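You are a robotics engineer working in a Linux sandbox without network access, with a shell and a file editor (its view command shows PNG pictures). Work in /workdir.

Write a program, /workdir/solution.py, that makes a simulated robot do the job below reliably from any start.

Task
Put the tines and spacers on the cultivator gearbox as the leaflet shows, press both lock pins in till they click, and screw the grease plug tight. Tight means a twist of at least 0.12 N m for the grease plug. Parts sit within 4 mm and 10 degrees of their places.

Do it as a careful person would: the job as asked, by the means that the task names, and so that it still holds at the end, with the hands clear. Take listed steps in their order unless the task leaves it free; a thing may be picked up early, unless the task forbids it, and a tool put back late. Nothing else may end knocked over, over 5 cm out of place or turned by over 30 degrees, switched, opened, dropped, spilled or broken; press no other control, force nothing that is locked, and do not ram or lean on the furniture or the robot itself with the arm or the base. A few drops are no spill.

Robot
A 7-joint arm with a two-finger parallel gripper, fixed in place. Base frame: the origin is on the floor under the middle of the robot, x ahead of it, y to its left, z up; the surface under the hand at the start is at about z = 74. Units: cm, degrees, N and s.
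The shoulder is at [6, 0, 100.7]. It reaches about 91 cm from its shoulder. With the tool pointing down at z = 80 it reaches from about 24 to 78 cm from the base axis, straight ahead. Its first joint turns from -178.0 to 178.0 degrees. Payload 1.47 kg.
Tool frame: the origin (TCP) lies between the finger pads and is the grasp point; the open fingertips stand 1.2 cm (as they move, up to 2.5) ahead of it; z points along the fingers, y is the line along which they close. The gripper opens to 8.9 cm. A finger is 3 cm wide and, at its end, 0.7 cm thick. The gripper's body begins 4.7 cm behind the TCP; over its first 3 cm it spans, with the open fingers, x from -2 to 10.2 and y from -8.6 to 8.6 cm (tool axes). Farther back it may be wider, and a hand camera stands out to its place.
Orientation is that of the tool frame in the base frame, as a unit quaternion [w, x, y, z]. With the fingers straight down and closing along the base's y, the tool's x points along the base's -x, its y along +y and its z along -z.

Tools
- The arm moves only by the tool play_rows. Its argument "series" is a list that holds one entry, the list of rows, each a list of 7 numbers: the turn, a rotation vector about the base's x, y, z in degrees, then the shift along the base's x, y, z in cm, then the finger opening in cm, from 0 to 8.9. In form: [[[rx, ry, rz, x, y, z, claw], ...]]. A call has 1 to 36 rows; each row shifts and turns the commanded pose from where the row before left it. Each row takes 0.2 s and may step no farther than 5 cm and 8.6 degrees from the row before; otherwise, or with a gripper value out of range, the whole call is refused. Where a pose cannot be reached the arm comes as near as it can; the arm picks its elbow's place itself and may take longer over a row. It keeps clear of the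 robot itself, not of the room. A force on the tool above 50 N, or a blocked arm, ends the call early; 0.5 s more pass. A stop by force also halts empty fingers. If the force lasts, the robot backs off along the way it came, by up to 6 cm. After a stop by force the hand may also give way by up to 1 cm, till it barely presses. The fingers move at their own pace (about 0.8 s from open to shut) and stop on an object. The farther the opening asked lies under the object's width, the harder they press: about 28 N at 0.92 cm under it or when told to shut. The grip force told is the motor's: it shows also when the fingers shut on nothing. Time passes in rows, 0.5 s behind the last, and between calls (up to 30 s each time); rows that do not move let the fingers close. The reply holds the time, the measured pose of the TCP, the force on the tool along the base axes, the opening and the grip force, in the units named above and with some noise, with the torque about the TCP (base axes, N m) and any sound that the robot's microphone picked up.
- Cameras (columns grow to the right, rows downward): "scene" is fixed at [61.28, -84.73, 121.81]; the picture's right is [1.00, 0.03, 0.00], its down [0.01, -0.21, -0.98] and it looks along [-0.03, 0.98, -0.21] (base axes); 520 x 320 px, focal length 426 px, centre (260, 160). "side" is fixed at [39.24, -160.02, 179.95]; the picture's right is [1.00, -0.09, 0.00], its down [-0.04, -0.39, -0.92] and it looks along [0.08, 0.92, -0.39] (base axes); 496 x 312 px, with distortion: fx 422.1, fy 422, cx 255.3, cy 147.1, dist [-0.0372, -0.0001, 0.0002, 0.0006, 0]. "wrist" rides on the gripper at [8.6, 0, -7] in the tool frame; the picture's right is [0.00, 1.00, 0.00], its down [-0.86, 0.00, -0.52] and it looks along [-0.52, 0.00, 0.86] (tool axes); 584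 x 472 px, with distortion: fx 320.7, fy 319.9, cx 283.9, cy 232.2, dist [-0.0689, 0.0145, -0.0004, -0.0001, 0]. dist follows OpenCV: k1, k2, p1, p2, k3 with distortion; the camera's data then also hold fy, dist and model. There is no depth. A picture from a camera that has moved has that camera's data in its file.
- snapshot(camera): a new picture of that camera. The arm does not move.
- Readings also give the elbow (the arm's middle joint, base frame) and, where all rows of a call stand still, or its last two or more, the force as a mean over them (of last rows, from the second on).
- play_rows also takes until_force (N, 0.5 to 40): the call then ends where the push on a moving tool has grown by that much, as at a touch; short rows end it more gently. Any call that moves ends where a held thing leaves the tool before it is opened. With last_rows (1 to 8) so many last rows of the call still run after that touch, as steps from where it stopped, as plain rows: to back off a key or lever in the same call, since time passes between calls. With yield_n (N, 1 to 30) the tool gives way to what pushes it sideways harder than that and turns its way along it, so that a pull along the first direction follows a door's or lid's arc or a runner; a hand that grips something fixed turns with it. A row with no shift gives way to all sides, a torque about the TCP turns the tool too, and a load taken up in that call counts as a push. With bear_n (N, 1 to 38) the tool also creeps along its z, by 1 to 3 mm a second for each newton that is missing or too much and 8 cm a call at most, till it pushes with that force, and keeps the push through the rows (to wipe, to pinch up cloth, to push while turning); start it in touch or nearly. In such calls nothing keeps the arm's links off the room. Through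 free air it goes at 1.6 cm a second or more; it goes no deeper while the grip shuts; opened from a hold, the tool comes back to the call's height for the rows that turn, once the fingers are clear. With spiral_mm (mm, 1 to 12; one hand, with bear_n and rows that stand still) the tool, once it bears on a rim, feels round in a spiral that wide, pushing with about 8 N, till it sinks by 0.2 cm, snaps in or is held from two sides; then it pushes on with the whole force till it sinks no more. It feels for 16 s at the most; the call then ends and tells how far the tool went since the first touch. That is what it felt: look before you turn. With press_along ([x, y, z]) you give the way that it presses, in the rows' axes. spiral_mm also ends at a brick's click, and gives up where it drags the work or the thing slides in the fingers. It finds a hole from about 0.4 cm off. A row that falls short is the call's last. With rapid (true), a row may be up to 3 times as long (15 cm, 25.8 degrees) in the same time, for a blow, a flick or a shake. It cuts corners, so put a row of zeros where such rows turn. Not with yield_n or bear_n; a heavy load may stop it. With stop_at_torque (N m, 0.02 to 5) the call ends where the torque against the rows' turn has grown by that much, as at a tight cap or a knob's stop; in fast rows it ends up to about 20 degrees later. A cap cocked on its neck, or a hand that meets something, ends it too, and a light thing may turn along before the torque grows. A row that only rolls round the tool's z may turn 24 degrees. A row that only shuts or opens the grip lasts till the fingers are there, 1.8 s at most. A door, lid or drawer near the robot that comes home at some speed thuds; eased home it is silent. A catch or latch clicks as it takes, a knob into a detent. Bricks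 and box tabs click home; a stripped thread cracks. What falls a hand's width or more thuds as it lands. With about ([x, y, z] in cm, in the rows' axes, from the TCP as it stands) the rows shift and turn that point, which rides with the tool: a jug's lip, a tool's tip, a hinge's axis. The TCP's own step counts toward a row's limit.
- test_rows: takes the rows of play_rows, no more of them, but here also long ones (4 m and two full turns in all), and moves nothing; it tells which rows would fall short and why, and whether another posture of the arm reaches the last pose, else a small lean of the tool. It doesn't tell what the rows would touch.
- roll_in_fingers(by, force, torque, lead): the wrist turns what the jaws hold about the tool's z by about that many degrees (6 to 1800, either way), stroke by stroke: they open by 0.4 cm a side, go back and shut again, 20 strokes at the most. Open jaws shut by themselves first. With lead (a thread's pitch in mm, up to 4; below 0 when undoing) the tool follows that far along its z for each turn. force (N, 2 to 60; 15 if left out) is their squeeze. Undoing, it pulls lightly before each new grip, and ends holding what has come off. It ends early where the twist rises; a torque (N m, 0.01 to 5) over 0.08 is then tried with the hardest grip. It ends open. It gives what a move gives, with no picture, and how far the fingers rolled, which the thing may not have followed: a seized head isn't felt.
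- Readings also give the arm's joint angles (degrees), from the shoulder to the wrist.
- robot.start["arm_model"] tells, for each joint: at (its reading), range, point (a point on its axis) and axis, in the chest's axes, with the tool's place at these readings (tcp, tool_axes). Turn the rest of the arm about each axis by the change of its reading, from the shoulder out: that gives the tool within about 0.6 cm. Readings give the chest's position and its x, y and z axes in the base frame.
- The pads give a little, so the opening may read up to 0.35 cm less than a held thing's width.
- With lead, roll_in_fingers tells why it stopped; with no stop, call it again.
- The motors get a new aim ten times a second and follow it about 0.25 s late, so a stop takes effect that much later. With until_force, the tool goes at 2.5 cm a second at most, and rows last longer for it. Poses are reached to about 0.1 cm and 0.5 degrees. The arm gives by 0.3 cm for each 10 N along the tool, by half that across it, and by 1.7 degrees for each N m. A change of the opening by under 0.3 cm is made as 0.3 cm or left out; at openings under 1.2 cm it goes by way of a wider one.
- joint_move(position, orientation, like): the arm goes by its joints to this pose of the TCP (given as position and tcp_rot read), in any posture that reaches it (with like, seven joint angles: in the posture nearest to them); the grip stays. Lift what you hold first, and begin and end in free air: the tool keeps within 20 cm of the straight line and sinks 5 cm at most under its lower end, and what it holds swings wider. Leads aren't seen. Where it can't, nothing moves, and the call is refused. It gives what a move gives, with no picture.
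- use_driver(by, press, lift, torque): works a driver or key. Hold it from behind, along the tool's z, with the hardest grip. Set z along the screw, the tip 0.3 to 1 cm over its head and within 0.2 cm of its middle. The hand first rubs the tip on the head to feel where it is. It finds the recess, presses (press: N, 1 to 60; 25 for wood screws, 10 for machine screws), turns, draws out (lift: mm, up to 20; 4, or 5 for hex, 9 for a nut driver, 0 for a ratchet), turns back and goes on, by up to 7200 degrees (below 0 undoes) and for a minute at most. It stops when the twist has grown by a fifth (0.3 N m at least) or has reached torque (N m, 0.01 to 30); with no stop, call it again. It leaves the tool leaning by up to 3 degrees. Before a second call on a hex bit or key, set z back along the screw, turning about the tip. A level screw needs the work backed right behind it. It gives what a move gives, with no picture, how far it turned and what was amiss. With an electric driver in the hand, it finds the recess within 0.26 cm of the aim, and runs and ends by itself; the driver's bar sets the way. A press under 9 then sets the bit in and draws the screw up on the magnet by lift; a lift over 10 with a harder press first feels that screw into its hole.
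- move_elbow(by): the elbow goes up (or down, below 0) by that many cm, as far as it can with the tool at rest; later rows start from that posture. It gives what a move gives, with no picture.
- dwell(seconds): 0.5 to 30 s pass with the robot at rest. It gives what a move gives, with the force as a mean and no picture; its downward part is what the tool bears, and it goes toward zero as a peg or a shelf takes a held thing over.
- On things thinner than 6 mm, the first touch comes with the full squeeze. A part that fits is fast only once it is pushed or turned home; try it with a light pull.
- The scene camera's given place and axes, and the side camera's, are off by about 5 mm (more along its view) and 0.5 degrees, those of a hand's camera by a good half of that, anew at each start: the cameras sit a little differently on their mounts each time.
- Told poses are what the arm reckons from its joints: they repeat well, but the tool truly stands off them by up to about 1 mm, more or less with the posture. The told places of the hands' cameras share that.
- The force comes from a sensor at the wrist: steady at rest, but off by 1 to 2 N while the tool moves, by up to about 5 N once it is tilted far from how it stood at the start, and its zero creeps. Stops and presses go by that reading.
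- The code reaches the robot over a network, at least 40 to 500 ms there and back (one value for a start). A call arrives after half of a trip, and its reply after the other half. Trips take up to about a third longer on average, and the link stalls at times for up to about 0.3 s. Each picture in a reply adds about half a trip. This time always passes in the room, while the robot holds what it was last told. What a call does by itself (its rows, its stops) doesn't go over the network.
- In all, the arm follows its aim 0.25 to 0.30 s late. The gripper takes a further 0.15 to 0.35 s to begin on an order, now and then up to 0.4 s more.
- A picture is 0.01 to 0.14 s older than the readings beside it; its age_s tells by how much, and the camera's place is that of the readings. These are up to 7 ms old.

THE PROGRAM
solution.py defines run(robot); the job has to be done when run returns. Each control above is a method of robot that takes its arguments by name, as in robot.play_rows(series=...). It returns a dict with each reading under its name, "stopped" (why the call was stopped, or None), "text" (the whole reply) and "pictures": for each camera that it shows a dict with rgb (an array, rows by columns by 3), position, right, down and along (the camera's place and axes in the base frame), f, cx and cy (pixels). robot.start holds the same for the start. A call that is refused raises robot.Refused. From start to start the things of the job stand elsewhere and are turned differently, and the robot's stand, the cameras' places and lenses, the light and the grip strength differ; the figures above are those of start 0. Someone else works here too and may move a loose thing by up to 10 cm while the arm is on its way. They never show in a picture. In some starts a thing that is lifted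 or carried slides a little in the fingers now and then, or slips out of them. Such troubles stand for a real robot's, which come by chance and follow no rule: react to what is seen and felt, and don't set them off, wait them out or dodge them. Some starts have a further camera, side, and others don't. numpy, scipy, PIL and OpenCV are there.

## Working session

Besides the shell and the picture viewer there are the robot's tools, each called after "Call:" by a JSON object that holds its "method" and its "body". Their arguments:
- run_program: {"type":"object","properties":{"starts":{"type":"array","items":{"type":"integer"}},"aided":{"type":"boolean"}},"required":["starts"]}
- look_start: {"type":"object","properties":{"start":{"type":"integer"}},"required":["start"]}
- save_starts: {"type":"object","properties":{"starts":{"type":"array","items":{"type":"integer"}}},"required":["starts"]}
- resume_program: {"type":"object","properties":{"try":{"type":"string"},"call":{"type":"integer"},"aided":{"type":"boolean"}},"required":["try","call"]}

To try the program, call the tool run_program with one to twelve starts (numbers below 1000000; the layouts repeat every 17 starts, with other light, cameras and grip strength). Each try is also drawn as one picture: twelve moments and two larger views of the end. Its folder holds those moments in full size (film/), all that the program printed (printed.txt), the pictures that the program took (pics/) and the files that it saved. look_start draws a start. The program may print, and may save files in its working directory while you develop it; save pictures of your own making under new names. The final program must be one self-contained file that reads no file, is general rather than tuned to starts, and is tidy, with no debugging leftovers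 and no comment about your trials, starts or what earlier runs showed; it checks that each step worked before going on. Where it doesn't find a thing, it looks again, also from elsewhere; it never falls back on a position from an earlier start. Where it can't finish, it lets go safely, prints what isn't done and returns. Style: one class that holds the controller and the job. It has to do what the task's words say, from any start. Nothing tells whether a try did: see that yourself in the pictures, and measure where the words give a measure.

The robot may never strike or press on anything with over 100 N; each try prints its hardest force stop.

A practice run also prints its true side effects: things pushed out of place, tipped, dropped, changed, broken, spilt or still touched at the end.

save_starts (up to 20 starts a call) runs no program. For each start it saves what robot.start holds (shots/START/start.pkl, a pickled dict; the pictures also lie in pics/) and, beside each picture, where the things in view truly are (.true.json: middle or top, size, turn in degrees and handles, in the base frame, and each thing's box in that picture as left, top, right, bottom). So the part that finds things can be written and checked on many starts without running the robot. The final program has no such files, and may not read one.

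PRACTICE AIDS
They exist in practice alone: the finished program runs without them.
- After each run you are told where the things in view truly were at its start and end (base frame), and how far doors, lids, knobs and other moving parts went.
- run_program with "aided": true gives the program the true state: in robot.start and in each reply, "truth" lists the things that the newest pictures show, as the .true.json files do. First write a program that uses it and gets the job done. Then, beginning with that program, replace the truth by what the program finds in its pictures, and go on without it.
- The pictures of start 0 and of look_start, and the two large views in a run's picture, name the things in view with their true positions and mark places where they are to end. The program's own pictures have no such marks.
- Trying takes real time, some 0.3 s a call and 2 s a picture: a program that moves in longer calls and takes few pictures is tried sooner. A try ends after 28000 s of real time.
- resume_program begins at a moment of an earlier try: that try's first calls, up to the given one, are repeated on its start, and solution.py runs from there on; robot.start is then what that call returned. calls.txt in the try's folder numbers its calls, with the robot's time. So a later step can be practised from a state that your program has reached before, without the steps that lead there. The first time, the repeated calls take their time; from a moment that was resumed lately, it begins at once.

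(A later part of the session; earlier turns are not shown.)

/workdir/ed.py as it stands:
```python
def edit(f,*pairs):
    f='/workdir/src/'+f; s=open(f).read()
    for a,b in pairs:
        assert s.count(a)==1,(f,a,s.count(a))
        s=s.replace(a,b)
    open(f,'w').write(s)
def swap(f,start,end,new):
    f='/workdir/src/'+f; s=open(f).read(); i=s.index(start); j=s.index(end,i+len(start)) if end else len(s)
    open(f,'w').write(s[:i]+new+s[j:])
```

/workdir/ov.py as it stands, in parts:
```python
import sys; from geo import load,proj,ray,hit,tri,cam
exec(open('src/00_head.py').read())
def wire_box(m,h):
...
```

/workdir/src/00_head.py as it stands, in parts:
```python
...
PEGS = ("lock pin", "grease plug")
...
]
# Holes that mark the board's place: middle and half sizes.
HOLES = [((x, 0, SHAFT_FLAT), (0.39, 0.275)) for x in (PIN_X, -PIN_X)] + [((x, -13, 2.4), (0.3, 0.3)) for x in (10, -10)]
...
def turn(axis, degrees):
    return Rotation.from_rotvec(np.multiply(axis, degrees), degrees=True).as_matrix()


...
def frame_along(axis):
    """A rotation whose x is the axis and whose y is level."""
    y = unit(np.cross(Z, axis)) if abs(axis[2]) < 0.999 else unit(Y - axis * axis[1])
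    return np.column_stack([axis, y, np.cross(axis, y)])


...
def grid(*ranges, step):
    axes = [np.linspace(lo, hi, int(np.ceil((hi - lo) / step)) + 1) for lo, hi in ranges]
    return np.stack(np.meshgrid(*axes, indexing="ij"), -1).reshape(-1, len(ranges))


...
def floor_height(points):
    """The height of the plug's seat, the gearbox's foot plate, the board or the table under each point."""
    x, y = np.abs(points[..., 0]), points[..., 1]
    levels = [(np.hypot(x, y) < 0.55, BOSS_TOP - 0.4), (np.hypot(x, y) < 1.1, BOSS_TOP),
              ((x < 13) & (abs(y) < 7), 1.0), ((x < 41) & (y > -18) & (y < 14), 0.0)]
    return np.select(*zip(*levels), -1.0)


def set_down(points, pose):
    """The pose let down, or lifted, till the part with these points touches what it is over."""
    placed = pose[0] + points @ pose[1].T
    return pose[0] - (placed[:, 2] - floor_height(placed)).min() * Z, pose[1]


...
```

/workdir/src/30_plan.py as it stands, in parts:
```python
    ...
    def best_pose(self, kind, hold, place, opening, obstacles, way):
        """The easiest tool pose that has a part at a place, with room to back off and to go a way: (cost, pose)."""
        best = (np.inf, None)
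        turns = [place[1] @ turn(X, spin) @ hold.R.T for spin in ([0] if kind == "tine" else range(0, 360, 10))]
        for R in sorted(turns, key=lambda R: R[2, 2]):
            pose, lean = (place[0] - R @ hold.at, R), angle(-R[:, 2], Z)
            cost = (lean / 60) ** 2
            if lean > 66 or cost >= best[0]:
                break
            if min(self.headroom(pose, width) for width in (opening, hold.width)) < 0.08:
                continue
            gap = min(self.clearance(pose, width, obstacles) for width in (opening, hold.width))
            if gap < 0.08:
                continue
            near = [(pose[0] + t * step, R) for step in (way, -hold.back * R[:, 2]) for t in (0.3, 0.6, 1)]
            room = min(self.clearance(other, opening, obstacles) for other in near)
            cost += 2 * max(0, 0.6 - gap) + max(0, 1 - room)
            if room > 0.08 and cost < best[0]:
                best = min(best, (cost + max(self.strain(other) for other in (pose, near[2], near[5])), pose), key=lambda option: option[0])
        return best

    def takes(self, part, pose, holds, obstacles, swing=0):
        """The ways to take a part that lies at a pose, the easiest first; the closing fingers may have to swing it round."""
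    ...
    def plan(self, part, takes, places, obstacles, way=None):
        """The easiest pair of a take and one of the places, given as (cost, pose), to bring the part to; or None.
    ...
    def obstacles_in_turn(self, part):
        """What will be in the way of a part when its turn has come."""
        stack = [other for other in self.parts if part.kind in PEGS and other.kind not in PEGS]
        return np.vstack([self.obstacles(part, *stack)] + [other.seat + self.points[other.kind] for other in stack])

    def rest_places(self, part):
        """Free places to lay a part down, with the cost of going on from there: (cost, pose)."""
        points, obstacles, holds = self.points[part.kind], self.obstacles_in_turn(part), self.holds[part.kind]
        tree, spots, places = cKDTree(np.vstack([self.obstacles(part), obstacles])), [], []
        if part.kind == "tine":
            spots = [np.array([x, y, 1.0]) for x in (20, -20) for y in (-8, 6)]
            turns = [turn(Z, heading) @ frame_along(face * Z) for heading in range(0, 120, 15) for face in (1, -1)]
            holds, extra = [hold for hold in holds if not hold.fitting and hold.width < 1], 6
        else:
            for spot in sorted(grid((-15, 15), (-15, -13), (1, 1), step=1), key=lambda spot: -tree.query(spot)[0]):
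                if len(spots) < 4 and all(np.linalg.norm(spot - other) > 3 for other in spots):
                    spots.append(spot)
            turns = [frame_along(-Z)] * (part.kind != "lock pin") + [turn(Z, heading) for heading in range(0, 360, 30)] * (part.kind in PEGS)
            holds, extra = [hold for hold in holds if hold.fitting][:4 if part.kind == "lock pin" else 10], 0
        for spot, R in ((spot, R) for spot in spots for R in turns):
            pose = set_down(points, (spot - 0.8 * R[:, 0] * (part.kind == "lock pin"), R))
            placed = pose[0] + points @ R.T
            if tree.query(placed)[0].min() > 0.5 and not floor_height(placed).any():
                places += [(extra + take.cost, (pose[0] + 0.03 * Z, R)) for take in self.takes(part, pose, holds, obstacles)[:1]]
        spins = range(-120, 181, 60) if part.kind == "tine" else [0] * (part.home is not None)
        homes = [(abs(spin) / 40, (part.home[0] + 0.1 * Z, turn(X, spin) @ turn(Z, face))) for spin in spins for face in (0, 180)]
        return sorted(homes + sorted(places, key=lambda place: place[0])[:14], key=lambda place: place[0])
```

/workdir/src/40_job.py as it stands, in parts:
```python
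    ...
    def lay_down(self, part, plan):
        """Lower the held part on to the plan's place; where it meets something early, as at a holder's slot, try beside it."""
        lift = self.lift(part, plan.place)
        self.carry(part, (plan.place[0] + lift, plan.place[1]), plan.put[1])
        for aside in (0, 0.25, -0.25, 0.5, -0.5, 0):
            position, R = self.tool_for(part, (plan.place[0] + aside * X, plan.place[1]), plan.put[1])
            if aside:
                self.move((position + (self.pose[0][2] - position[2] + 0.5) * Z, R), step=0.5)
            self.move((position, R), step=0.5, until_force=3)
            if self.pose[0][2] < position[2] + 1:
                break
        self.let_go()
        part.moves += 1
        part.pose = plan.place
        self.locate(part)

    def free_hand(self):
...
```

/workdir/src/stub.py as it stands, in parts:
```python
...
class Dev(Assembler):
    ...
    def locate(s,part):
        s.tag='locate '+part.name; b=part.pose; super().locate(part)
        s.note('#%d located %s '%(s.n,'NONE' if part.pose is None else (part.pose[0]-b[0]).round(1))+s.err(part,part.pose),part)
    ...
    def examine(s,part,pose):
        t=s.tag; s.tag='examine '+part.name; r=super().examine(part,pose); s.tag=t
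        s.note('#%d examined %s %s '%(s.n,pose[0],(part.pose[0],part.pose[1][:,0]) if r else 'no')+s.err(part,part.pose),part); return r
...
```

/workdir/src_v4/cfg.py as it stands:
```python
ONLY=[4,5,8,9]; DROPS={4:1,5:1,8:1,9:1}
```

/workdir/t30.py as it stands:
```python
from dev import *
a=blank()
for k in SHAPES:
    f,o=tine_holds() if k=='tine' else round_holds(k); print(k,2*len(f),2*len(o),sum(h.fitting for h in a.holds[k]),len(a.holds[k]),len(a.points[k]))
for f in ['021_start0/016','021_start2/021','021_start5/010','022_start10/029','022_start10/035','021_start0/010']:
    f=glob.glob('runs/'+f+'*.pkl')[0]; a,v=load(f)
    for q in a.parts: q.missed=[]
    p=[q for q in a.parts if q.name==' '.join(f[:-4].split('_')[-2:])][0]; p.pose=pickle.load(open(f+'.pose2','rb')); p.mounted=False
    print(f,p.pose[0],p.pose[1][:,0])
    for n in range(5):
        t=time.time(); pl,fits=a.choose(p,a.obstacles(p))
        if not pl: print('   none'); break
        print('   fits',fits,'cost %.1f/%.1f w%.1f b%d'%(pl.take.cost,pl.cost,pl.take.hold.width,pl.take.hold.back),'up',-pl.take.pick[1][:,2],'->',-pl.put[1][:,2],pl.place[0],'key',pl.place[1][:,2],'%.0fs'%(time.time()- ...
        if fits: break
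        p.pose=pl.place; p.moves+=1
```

```bash
cd /workdir && python - <<'E'
from ed import *
swap('30_plan.py','    def rest_places',None,'''    def rest_places(self, part):
        """Free places to lay a part down, with the cost of going on from there: (cost, pose)."""
        points, obstacles, holds = self.points[part.kind], self.obstacles_in_turn(part), self.holds[part.kind]
        tree, spots, places = cKDTree(np.vstack([self.obstacles(part), obstacles])), [], []
        if part.kind == "tine":
            spots = [np.array([x, y, 1.0]) for x in (20, -20) for y in (-8, -6)]
            turns = [turn(Z, heading) @ frame_along(face * Z) for heading in range(0, 60, 15) for face in (1, -1)]
            holds, extra = [hold for hold in holds if hold.width > 1 and abs(hold.R[2, 0]) < 0.8], 8
        else:
            for spot in sorted(grid((-15, 15), (-15, -13), (1, 1), step=1), key=lambda spot: -tree.query(spot)[0]):
                if len(spots) < 4 and all(np.linalg.norm(spot - other) > 3 for other in spots):
                    spots.append(spot)
            turns = [frame_along(-Z)] * (part.kind != "lock pin") + [turn(Z, heading) for heading in range(0, 360, 30)] * (part.kind in PEGS)
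            holds, extra = [hold for hold in holds if hold.fitting][:4 if part.kind == "lock pin" else 10], 0
        for spot, R in ((spot, R) for spot in spots for R in turns):
            pose = set_down(points, (spot - 0.8 * R[:, 0] * (part.kind == "lock pin"), R))
            placed = pose[0] + points @ R.T
            if tree.query(placed)[0].min() > 0.5 and not floor_height(placed).any():
                places += [(extra + take.cost, (pose[0] + 0.03 * Z, R)) for take in self.takes(part, pose, holds, obstacles)[:1]]
        places = sorted(places, key=lambda place: place[0])[:14]
        if part.kind == "tine":
            places += self.upright_places(part)
        elif part.home:
            places.append((0.0, (part.home[0] + 0.1 * Z, part.home[1])))
        return sorted(places, key=lambda place: place[0])

    def upright_places(self, part):
        """A tine in its holder, or leaning against an empty inner holder's front; the farther its flat is from the top, the dearer."""
        places, others = [], [other.pose[0] for other in self.parts if other.kind == "tine" and other is not part and other.pose]
        for spin, face in ((spin, face) for spin in range(-120, 181, 60) for face in (0, 180)):
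            places.append((abs(spin) / 40, (part.home[0] + 0.1 * Z, turn(X, spin) @ turn(Z, face))))
            for spot in (np.multiply(LEANING, (side, 1, 1)) for side in (1, -1)):
                if all(np.linalg.norm(spot - other) > 6 for other in others):
                    leaning = [set_down(self.points["tine"], (spot, turn(X, -15) @ turn(Z, 90 + face) @ turn(X, spin + rock)))
                               for rock in range(-8, 9)]
                    places.append((1 + abs(spin) / 40, min(leaning, key=lambda pose: pose[0][2])))
        return places
''')
edit('00_head.py',('''# Holes that mark''','''# The middle of a tine that leans against the front of the inner holder.
LEANING = (26.9, -0.9, 7.4)
# Holes that mark'''))
edit('40_job.py',('''        part.pose = plan.place
        self.locate(part)
''','''        part.pose = part.last = plan.place
        if part.kind == "tine":
            self.examine(part, plan.place)
        else:
            self.locate(part)
'''))
E
export OMP_NUM_THREADS=1; python t30.py | tail -n +8
```

```text
runs/021_start0/016_examine_left_tine.pkl [-19.26  -4.73   1.25] [ 0. -0. -1.]
   fits False cost 1.4/4.2 w2.9 b4 up [-0.21 -0.37  0.91] -> [ 0.37 -0.82  0.43] [26.9  -0.9   7.36] key [0.03 0.26 0.97] 1s
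   fits True cost 1.8/4.1 w0.3 b8 up [-0.63  0.2   0.75] -> [-0.   -0.66  0.75] [-7.  0. 11.] key [0. 0. 1.] 0s
runs/021_start2/021_examine_left_tine.pkl [-16.37   0.83   1.66] [ 0.07 -0.   -1.  ]
   fits False cost 3.1/6.9 w2.9 b4 up [-0.3  -0.66  0.69] -> [ 0.28 -0.51  0.81] [26.9  -0.9   7.37] key [-0.92  0.1   0.38] 1s
   fits True cost 0.6/2.8 w0.3 b8 up [-0.29  0.25  0.92] -> [-0.   -0.77  0.64] [-7.  0. 11.] key [0. 0. 1.] 0s
runs/021_start5/010_examine_right_tine.pkl [20.06  5.72  1.67] [-0.06 -0.03 -1.  ]
   fits False cost 2.1/7.9 w2.9 b4 up [-0.23 -0.28  0.93] -> [-0.05 -0.77  0.64] [26.9  -0.9   7.37] key [0.8  0.16 0.58] 2s
   fits False cost 1.5/2.6 w0.3 b4 up [ 0.14 -0.1   0.98] -> [ 0.36 -0.65  0.67] [27.5   2.4   7.75] key [0. 0. 1.] 3s
   fits True cost 0.4/0.5 w0.3 b8 up [-0.   -0.33  0.95] -> [-0.   -0.33  0.95] [ 7.  0. 11.] key [0. 0. 1.] 1s
runs/022_start10/029_examine_right_tine.pkl [  5.03 -14.7    7.67] [1. 0. 0.]
   fits True cost 0.1/0.5 w0.3 b8 up [-0.    0.04  1.  ] -> [-0. -0.  1.] [ 7.  0. 11.] key [0. 0. 1.] 1s
runs/022_start10/035_examine_right_tine.pkl [14.25  1.37  7.66] [0.98 0.05 0.17]
   fits False cost 0.9/1.1 w0.3 b4 up [0.27 0.18 0.95] -> [0.44 0.08 0.9 ] [27.5   2.4   7.75] key [0. 0. 1.] 1s
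   fits True cost 0.0/0.4 w0.3 b8 up [-0. -0.  1.] -> [-0. -0.  1.] [ 7.  0. 11.] key [0. 0. 1.] 1s
runs/021_start0/010_examine_right_tine.pkl [27.62  2.41  7.89] [1. 0. 0.]
   fits True cost 0.2/0.3 w0.3 b8 up [-0. -0.  1.] -> [-0. -0.  1.] [ 7.  0. 11.] key [0. 0. 1.] 1s
```

```bash
cd /workdir && python - <<'E'
from ed import *
edit('30_plan.py',
('''            cost = (lean / 60) ** 2
''','''            cost = (lean / (36 if kind == "tine" else 60)) ** 2
'''),
('''            for spot in (np.multiply(LEANING, (side, 1, 1)) for side in (1, -1)):
''','''            for extra, spot in ((1, np.multiply(LEANING, (part.side, 1, 1))), (3, np.multiply(LEANING, (-part.side, 1, 1)))):
'''),
('places.append((1 + abs(spin) / 40, min(','places.append((extra + abs(spin) / 40, min('))
E
export OMP_NUM_THREADS=1; python t30.py | tail -n +8; echo "ONLY=[]; DROPS={}" > src/cfg.py && ./mk.sh src/stub.py src/cfg.py
```

```text
runs/021_start0/016_examine_left_tine.pkl [-19.26  -4.73   1.25] [ 0. -0. -1.]
   fits False cost 3.0/6.8 w2.9 b4 up [-0.35 -0.62  0.71] -> [-0.09 -0.5   0.86] [-26.9   -0.9    7.37] key [-0.92  0.1   0.38] 1s
   fits False cost 2.1/5.3 w2.9 b4 up [-0.09 -0.5   0.86] -> [-0.09 -0.5   0.86] [-26.9   -0.9    7.37] key [-0.92  0.1   0.38] 3s
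   fits False cost 2.1/5.3 w2.9 b4 up [-0.09 -0.5   0.86] -> [-0.09 -0.5   0.86] [-26.9   -0.9    7.37] key [-0.92  0.1   0.38] 3s
   fits False cost 2.1/5.3 w2.9 b4 up [-0.09 -0.5   0.86] -> [-0.09 -0.5   0.86] [-26.9   -0.9    7.37] key [-0.92  0.1   0.38] 3s
   fits False cost 2.1/5.3 w2.9 b4 up [-0.09 -0.5   0.86] -> [-0.09 -0.5   0.86] [-26.9   -0.9    7.37] key [-0.92  0.1   0.38] 3s
runs/021_start2/021_examine_left_tine.pkl [-16.37   0.83   1.66] [ 0.07 -0.   -1.  ]
   fits False cost 4.1/9.9 w2.9 b4 up [-0.3  -0.66  0.69] -> [-0.33 -0.52  0.79] [-26.9   -0.9    7.36] key [-0.88 -0.12 -0.45] 1s
   fits False cost 1.1/4.9 w0.3 b4 up [-0.15 -0.1   0.98] -> [ 0.36 -0.18  0.92] [-27.5    2.4    7.75] key [ 0.   -0.87 -0.5 ] 2s
   fits True cost 4.0/7.9 w0.3 b8 up [ 0.   -0.87  0.5 ] -> [-0.   -0.87  0.5 ] [-7.  0. 11.] key [0. 0. 1.] 1s
runs/021_start5/010_examine_right_tine.pkl [20.06  5.72  1.67] [-0.06 -0.03 -1.  ]
   fits False cost 2.3/9.4 w2.9 b4 up [-0.23 -0.28  0.93] -> [-0.05 -0.77  0.64] [26.9  -0.9   7.37] key [0.8  0.16 0.58] 2s
   fits False cost 1.0/3.7 w0.3 b4 up [-0.19 -0.19  0.96] -> [-0.19 -0.19  0.96] [26.9  -0.9   7.37] key [0.8  0.16 0.58] 2s
   fits False cost 1.0/3.7 w0.3 b4 up [-0.19 -0.19  0.96] -> [-0.19 -0.19  0.96] [26.9  -0.9   7.37] key [0.8  0.16 0.58] 2s
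   fits False cost 1.0/3.7 w0.3 b4 up [-0.19 -0.19  0.96] -> [-0.19 -0.19  0.96] [26.9  -0.9   7.37] key [0.8  0.16 0.58] 3s
   fits False cost 1.0/3.7 w0.3 b4 up [-0.19 -0.19  0.96] -> [-0.19 -0.19  0.96] [26.9  -0.9   7.37] key [0.8  0.16 0.58] 3s
runs/022_start10/029_examine_right_tine.pkl [  5.03 -14.7    7.67] [1. 0. 0.]
   fits True cost 0.1/0.5 w0.3 b8 up [-0.    0.04  1.  ] -> [-0. -0.  1.] [ 7.  0. 11.] key [0. 0. 1.] 1s
runs/022_start10/035_examine_right_tine.pkl [14.25  1.37  7.66] [0.98 0.05 0.17]
   fits False cost 1.1/1.7 w0.3 b4 up [0.27 0.18 0.95] -> [0.44 0.08 0.9 ] [27.5   2.4   7.75] key [0. 0. 1.] 1s
   fits True cost 0.0/0.4 w0.3 b8 up [-0. -0.  1.] -> [-0. -0.  1.] [ 7.  0. 11.] key [0. 0. 1.] 1s
runs/021_start0/010_examine_right_tine.pkl [27.62  2.41  7.89] [1. 0. 0.]
   fits True cost 0.2/0.3 w0.3 b8 up [-0. -0.  1.] -> [-0. -0.  1.] [ 7.  0. 11.] key [0. 0. 1.] 1s
```

Call:
{"method": "run_program", "body": {"starts": [10,11,12,13], "aided": true}}

```text
start 10: the program ran to its end; ended at 362 s after 172 calls; force stops 0; side effects: none; picture: runs/024_start10/film.png
truly, at the start (base frame, cm): dust cap middle [11.4, 44.6, 77.3], turned -135.0 degrees; short spacer middle [7.1, 48.8, 76.3], turned -135.0 degrees; star tine middle [15.9, 61.8, 82.7], turned 45.0 degrees; long spacer middle [2.4, 53.6, 76.3], turned -135.0 degrees; star tine middle [9.5, 68.2, 82.7], turned 45.0 degrees; end collar middle [-2.3, 58.2, 76.7], turned -135.0 degrees; dust cap middle [37.5, 18.4, 77.3], turned -135.0 degrees; short spacer middle [41.8, 14.2, 76.3], turned -135.0 degrees; star tine middle [54.8, 22.9, 82.7], turned 45.0 degrees; long spacer middle [46.5, 9.4, 76.3], turned -135.0 degrees; star tine middle [61.1, 16.6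, 82.7], turned 45.0 degrees; end collar middle [51.2, 4.8, 76.7], turned -135.0 degrees; lock pin middle [27.3, 25.2, 75.6], turned 5.0 degrees; grease plug middle [27.3, 32.4, 76.1], turned -98.0 degrees; cultivator gearbox middle [34.7, 41.7, 83.6], turned -45.0 degrees; tine kit board middle [32.2, 39.2, 78.3], turned -45.0 degrees
truly, at the end (base frame, cm): dust cap middle [31.0, 43.2, 85.9], turned -135.0 degrees; short spacer middle [30.1, 44.2, 85.9], turned -135.0 degrees; star tine middle [15.9, 61.8, 82.7], turned 45.0 degrees; long spacer middle [2.4, 53.6, 76.3], turned -135.0 degrees; star tine middle [9.5, 68.2, 82.7], turned 45.0 degrees; end collar middle [-2.3, 58.3, 76.7], turned -135.0 degrees; dust cap middle [36.1, 38.1, 85.9], turned 45.0 degrees; short spacer middle [37.1, 37.2, 85.9], turned -135.0 degrees; star tine middle [54.8, 23.0, 82.7], turned 45.0 degrees; long spacer middle [46.5, 9.5, 76.3], turned -135.0 degrees; star tine middle [61.1, 16.6, 82.7], turned 45.0 degrees; end collar middle [51.2, 4.8, 76.7], turned -135.0 degrees; lock pin middle [32.6, 20.5, 75.6], turned 45.0 degrees; lock pin middle [13.5, 39.8, 75.6], turned 45.0 degrees; grease plug middle [27.3, 32.4, 76.1], turned -98.0 degrees; cultivator gearbox middle [34.6, 41.7, 83.6], turned -45.0 degrees
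right tine: the arm met something: stopped in row 2: the force on the tool changed by as much as was asked; the commanded pose now lies on the row's line, as far along as the tool got
right tine: the arm met something: stopped in row 2: the force on the tool changed by as much as was asked; the commanded pose now lies on the row's line, as far along as the tool got
right tine: the arm met something: stopped in row 2: the force on the tool changed by as much as was asked; the commanded pose now lies on the row's line, as far along as the tool got
right tine: the arm met something: stopped in row 2: the force on the tool changed by as much as was asked; the commanded pose now lies on the row's line, as far along as the tool got
right tine: the arm met something: stopped in row 2: the force on the tool changed by as much as was asked; the commanded pose now lies on the row's line, as far along as the tool got
right tine: the arm met something: stopped in row 2: the force on the tool changed by as much as was asked; the commanded pose now lies on the row's line, as far along as the tool got
right tine: the arm met something: stopped in row 2: the force on the tool changed by as much as was asked; the commanded pose now lies on the row's line, as far along as the tool got
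Stopped: no success with the right tine
Not done: right tine, left tine, right long spacer, left long spacer, right tine, left tine, right end collar, left end collar, right lock pin, left lock pin, grease plug

start 11: the program ran to its end; ended at 337 s after 177 calls; force stops 0; side effects: none; picture: runs/024_start11/film.png
truly, at the start (base frame, cm): dust cap middle [11.3, 44.6, 77.3], turned -135.0 degrees; short spacer middle [7.1, 48.8, 76.3], turned -135.0 degrees; star tine middle [15.8, 61.8, 82.7], turned 45.0 degrees; long spacer middle [2.4, 53.6, 76.3], turned -135.0 degrees; star tine middle [9.5, 68.2, 82.7], turned 45.0 degrees; end collar middle [-2.3, 58.2, 76.7], turned -135.0 degrees; dust cap middle [37.5, 18.5, 77.3], turned -135.0 degrees; short spacer middle [41.8, 14.2, 76.3], turned -135.0 degrees; star tine middle [54.7, 23.0, 82.7], turned 45.0 degrees; long spacer middle [46.5, 9.5, 76.3], turned -135.0 degrees; star tine middle [61.1, 16.6, 82.7], turned 45.0 degrees; end collar middle [51.2, 4.8, 76.7], turned -135.0 degrees; lock pin middle [23.4, 37.7, 75.7], turned 164.0 degrees; lock pin middle [25.5, 29.6, 75.6], turned 89.0 degrees; grease plug middle [28.2, 21.2, 76.1], turned 111.0 degrees; cultivator gearbox middle [34.6, 41.7, 83.6], turned -45.0 degrees
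truly, at the end (base frame, cm): dust cap middle [31.0, 43.2, 85.9], turned -135.0 degrees; short spacer middle [30.0, 44.2, 85.9], turned 45.0 degrees; star tine middle [15.9, 61.8, 82.7], turned 45.0 degrees; long spacer middle [2.3, 53.6, 76.3], turned -135.0 degrees; star tine middle [9.5, 68.2, 82.7], turned 45.0 degrees; end collar middle [-2.3, 58.2, 76.7], turned -135.0 degrees; dust cap middle [36.1, 38.1, 85.9], turned 45.0 degrees; short spacer middle [37.1, 37.1, 85.9], turned -135.0 degrees; star tine middle [54.9, 23.0, 82.7], turned 45.0 degrees; long spacer middle [46.5, 9.5, 76.3], turned -135.0 degrees; star tine middle [61.1, 16.6, 82.7], turned 45.0 degrees; end collar middle [51.2, 4.8, 76.7], turned -135.0 degrees; lock pin middle [13.0, 39.6, 75.6], turned -165.0 degrees; lock pin middle [18.5, 34.5, 75.6], turned 46.0 degrees; grease plug middle [28.2, 21.2, 76.1], turned 111.0 degrees; cultivator gearbox middle [34.6, 41.7, 83.6], turned -45.0 degrees
right tine: the arm met something: stopped in row 2: the force on the tool changed by as much as was asked; the commanded pose now lies on the row's line, as far along as the tool got
right tine: the arm met something: stopped in row 2: the force on the tool changed by as much as was asked; the commanded pose now lies on the row's line, as far along as the tool got
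right tine: the arm met something: stopped in row 2: the force on the tool changed by as much as was asked; the commanded pose now lies on the row's line, as far along as the tool got
right tine: the arm met something: stopped in row 2: the force on the tool changed by as much as was asked; the commanded pose now lies on the row's line, as far along as the tool got
right tine: the arm met something: stopped in row 2: the force on the tool changed by as much as was asked; the commanded pose now lies on the row's line, as far along as the tool got
right tine: the arm met something: stopped in row 2: the force on the tool changed by as much as was asked; the commanded pose now lies on the row's line, as far along as the tool got
right tine: the arm met something: stopped in row 2: the force on the tool changed by as much as was asked; the commanded pose now lies on the row's line, as far along as the tool got
Stopped: no success with the right tine
Not done: right tine, left tine, right long spacer, left long spacer, right tine, left tine, right end collar, left end collar, right lock pin, left lock pin, grease plug

start 12: the program ran to its end; ended at 409 s after 204 calls; force stops 0; side effects: none; picture: runs/024_start12/film.png
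truly, at the start (base frame, cm): dust cap middle [32.6, 44.6, 77.3], turned -135.0 degrees; short spacer middle [28.3, 48.8, 76.3], turned -135.0 degrees; star tine middle [37.1, 61.8, 82.7], turned 45.0 degrees; star tine middle [30.7, 68.2, 82.7], turned 45.0 degrees; dust cap middle [58.7, 18.4, 77.3], turned -135.0 degrees; short spacer middle [63.0, 14.2, 76.3], turned -135.0 degrees; star tine middle [76.0, 22.9, 82.7], turned 45.0 degrees; long spacer middle [67.7, 9.4, 76.3], turned -135.0 degrees; star tine middle [82.3, 16.6, 82.7], turned 45.0 degrees; end collar middle [72.4, 4.8, 76.7], turned -135.0 degrees; lock pin middle [43.5, 38.8, 75.6], turned 97.0 degrees; lock pin middle [56.1, 24.7, 75.6], turned 5.0 degrees; grease plug middle [49.3, 30.0, 76.2], turned 63.0 degrees
truly, at the end (base frame, cm): star tine middle [37.1, 61.8, 82.7], turned 45.0 degrees; star tine middle [30.7, 68.2, 82.7], turned 45.0 degrees; dust cap middle [57.4, 38.1, 85.9], turned -135.0 degrees; star tine middle [76.0, 23.0, 82.7], turned 45.0 degrees; long spacer middle [67.7, 9.4, 76.3], turned -135.0 degrees; star tine middle [82.4, 16.6, 82.7], turned 45.0 degrees; end collar middle [72.4, 4.8, 76.7], turned -135.0 degrees; lock pin middle [56.2, 24.7, 75.6], turned 5.0 degrees; cultivator gearbox middle [55.9, 41.7, 83.6], turned -45.0 degrees; tine kit board middle [53.4, 39.2, 78.3], turned -45.0 degrees; tine leaflet middle [77.8, 65.5, 87.3], turned -49.0 degrees
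left lock pin: the fingers closed to 1.27 cm, they do not have it
right tine: the arm met something: stopped in row 3: the force on the tool changed by as much as was asked; the commanded pose now lies on the row's line, as far along as the tool got
right tine: the arm met something: stopped in row 2: the force on the tool changed by as much as was asked; the commanded pose now lies on the row's line, as far along as the tool got
right tine: the arm met something: stopped in row 2: the force on the tool changed by as much as was asked; the commanded pose now lies on the row's line, as far along as the tool got
right tine: the arm met something: stopped in row 2: the force on the tool changed by as much as was asked; the commanded pose now lies on the row's line, as far along as the tool got
right tine: the arm met something: stopped in row 2: the force on the tool changed by as much as was asked; the commanded pose now lies on the row's line, as far along as the tool got
right tine: the arm met something: stopped in row 2: the force on the tool changed by as much as was asked; the commanded pose now lies on the row's line, as far along as the tool got
right tine: the arm met something: stopped in row 2: the force on the tool changed by as much as was asked; the commanded pose now lies on the row's line, as far along as the tool got
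Stopped: no success with the right tine
Not done: right tine, left tine, right long spacer, left long spacer, right tine, left tine, right end collar, left end collar, right lock pin, left lock pin, grease plug

start 13: the program ran to its end; ended at 307 s after 153 calls; force stops 0; side effects: none; picture: runs/024_start13/film.png
truly, at the start (base frame, cm): dust cap middle [18.4, 58.7, 77.3], turned -135.0 degrees; short spacer middle [14.2, 63.0, 76.3], turned -135.0 degrees; star tine middle [22.9, 76.0, 82.7], turned 45.0 degrees; long spacer middle [9.4, 67.7, 76.3], turned -135.0 degrees; star tine middle [16.5, 82.3, 82.7], turned 45.0 degrees; end collar middle [4.8, 72.4, 76.7], turned -135.0 degrees; dust cap middle [44.6, 32.6, 77.3], turned -135.0 degrees; short spacer middle [48.8, 28.3, 76.3], turned -135.0 degrees; star tine middle [61.8, 37.1, 82.7], turned 45.0 degrees; long spacer middle [53.6, 23.6, 76.3], turned -135.0 degrees; star tine middle [68.2, 30.7, 82.7], turned 45.0 degrees; end collar middle [58.2, 18.9, 76.7], turned -135.0 degrees; lock pin middle [17.3, 51.5, 75.0], turned -170.0 degrees; lock pin middle [32.9, 40.3, 75.6], turned 50.0 degrees; grease plug middle [30.0, 42.3, 76.1], turned -32.0 degrees; cultivator gearbox middle [41.7, 55.9, 83.6], turned -45.0 degrees
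truly, at the end (base frame, cm): dust cap middle [38.1, 57.4, 85.9], turned 45.0 degrees; short spacer middle [37.1, 58.4, 85.9], turned 45.0 degrees; star tine middle [22.9, 76.0, 82.7], turned 45.0 degrees; long spacer middle [9.4, 67.7, 76.3], turned -135.0 degrees; star tine middle [16.5, 82.4, 82.7], turned 45.0 degrees; end collar middle [4.7, 72.4, 76.7], turned -135.0 degrees; dust cap middle [43.2, 52.3, 85.9], turned -135.0 degrees; star tine middle [61.9, 37.2, 82.7], turned -135.0 degrees; long spacer middle [53.5, 23.6, 76.3], turned -135.0 degrees; star tine middle [68.2, 30.8, 82.7], turned 45.0 degrees; end collar middle [58.2, 19.0, 76.7], turned -135.0 degrees; lock pin middle [27.4, 48.5, 75.6], turned 105.0 degrees; lock pin middle [32.9, 40.3, 75.6], turned 50.0 degrees; grease plug middle [30.0, 42.3, 76.1], turned -32.0 degrees; cultivator gearbox middle [41.7, 55.9, 83.6], turned -45.0 degrees; tine kit board middle [39.2, 53.4, 78.3], turned -45.0 degrees
right tine: the arm met something: stopped in row 2: the force on the tool changed by as much as was asked; the commanded pose now lies on the row's line, as far along as the tool got
right tine: the arm met something: stopped in row 2: the force on the tool changed by as much as was asked; the commanded pose now lies on the row's line, as far along as the tool got
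right tine: the arm met something: stopped in row 2: the force on the tool changed by as much as was asked; the commanded pose now lies on the row's line, as far along as the tool got
right tine: the arm met something: stopped in row 2: the force on the tool changed by as much as was asked; the commanded pose now lies on the row's line, as far along as the tool got
right tine: the arm met something: stopped in row 2: the force on the tool changed by as much as was asked; the commanded pose now lies on the row's line, as far along as the tool got
right tine: the arm met something: stopped in row 2: the force on the tool changed by as much as was asked; the commanded pose now lies on the row's line, as far along as the tool got
right tine: the arm met something: stopped in row 2: the force on the tool changed by as much as was asked; the commanded pose now lies on the row's line, as far along as the tool got
Stopped: no success with the right tine
Not done: right tine, left tine, right long spacer, left long spacer, right tine, left tine, right end collar, left end collar, right lock pin, left lock pin, grease plug
```

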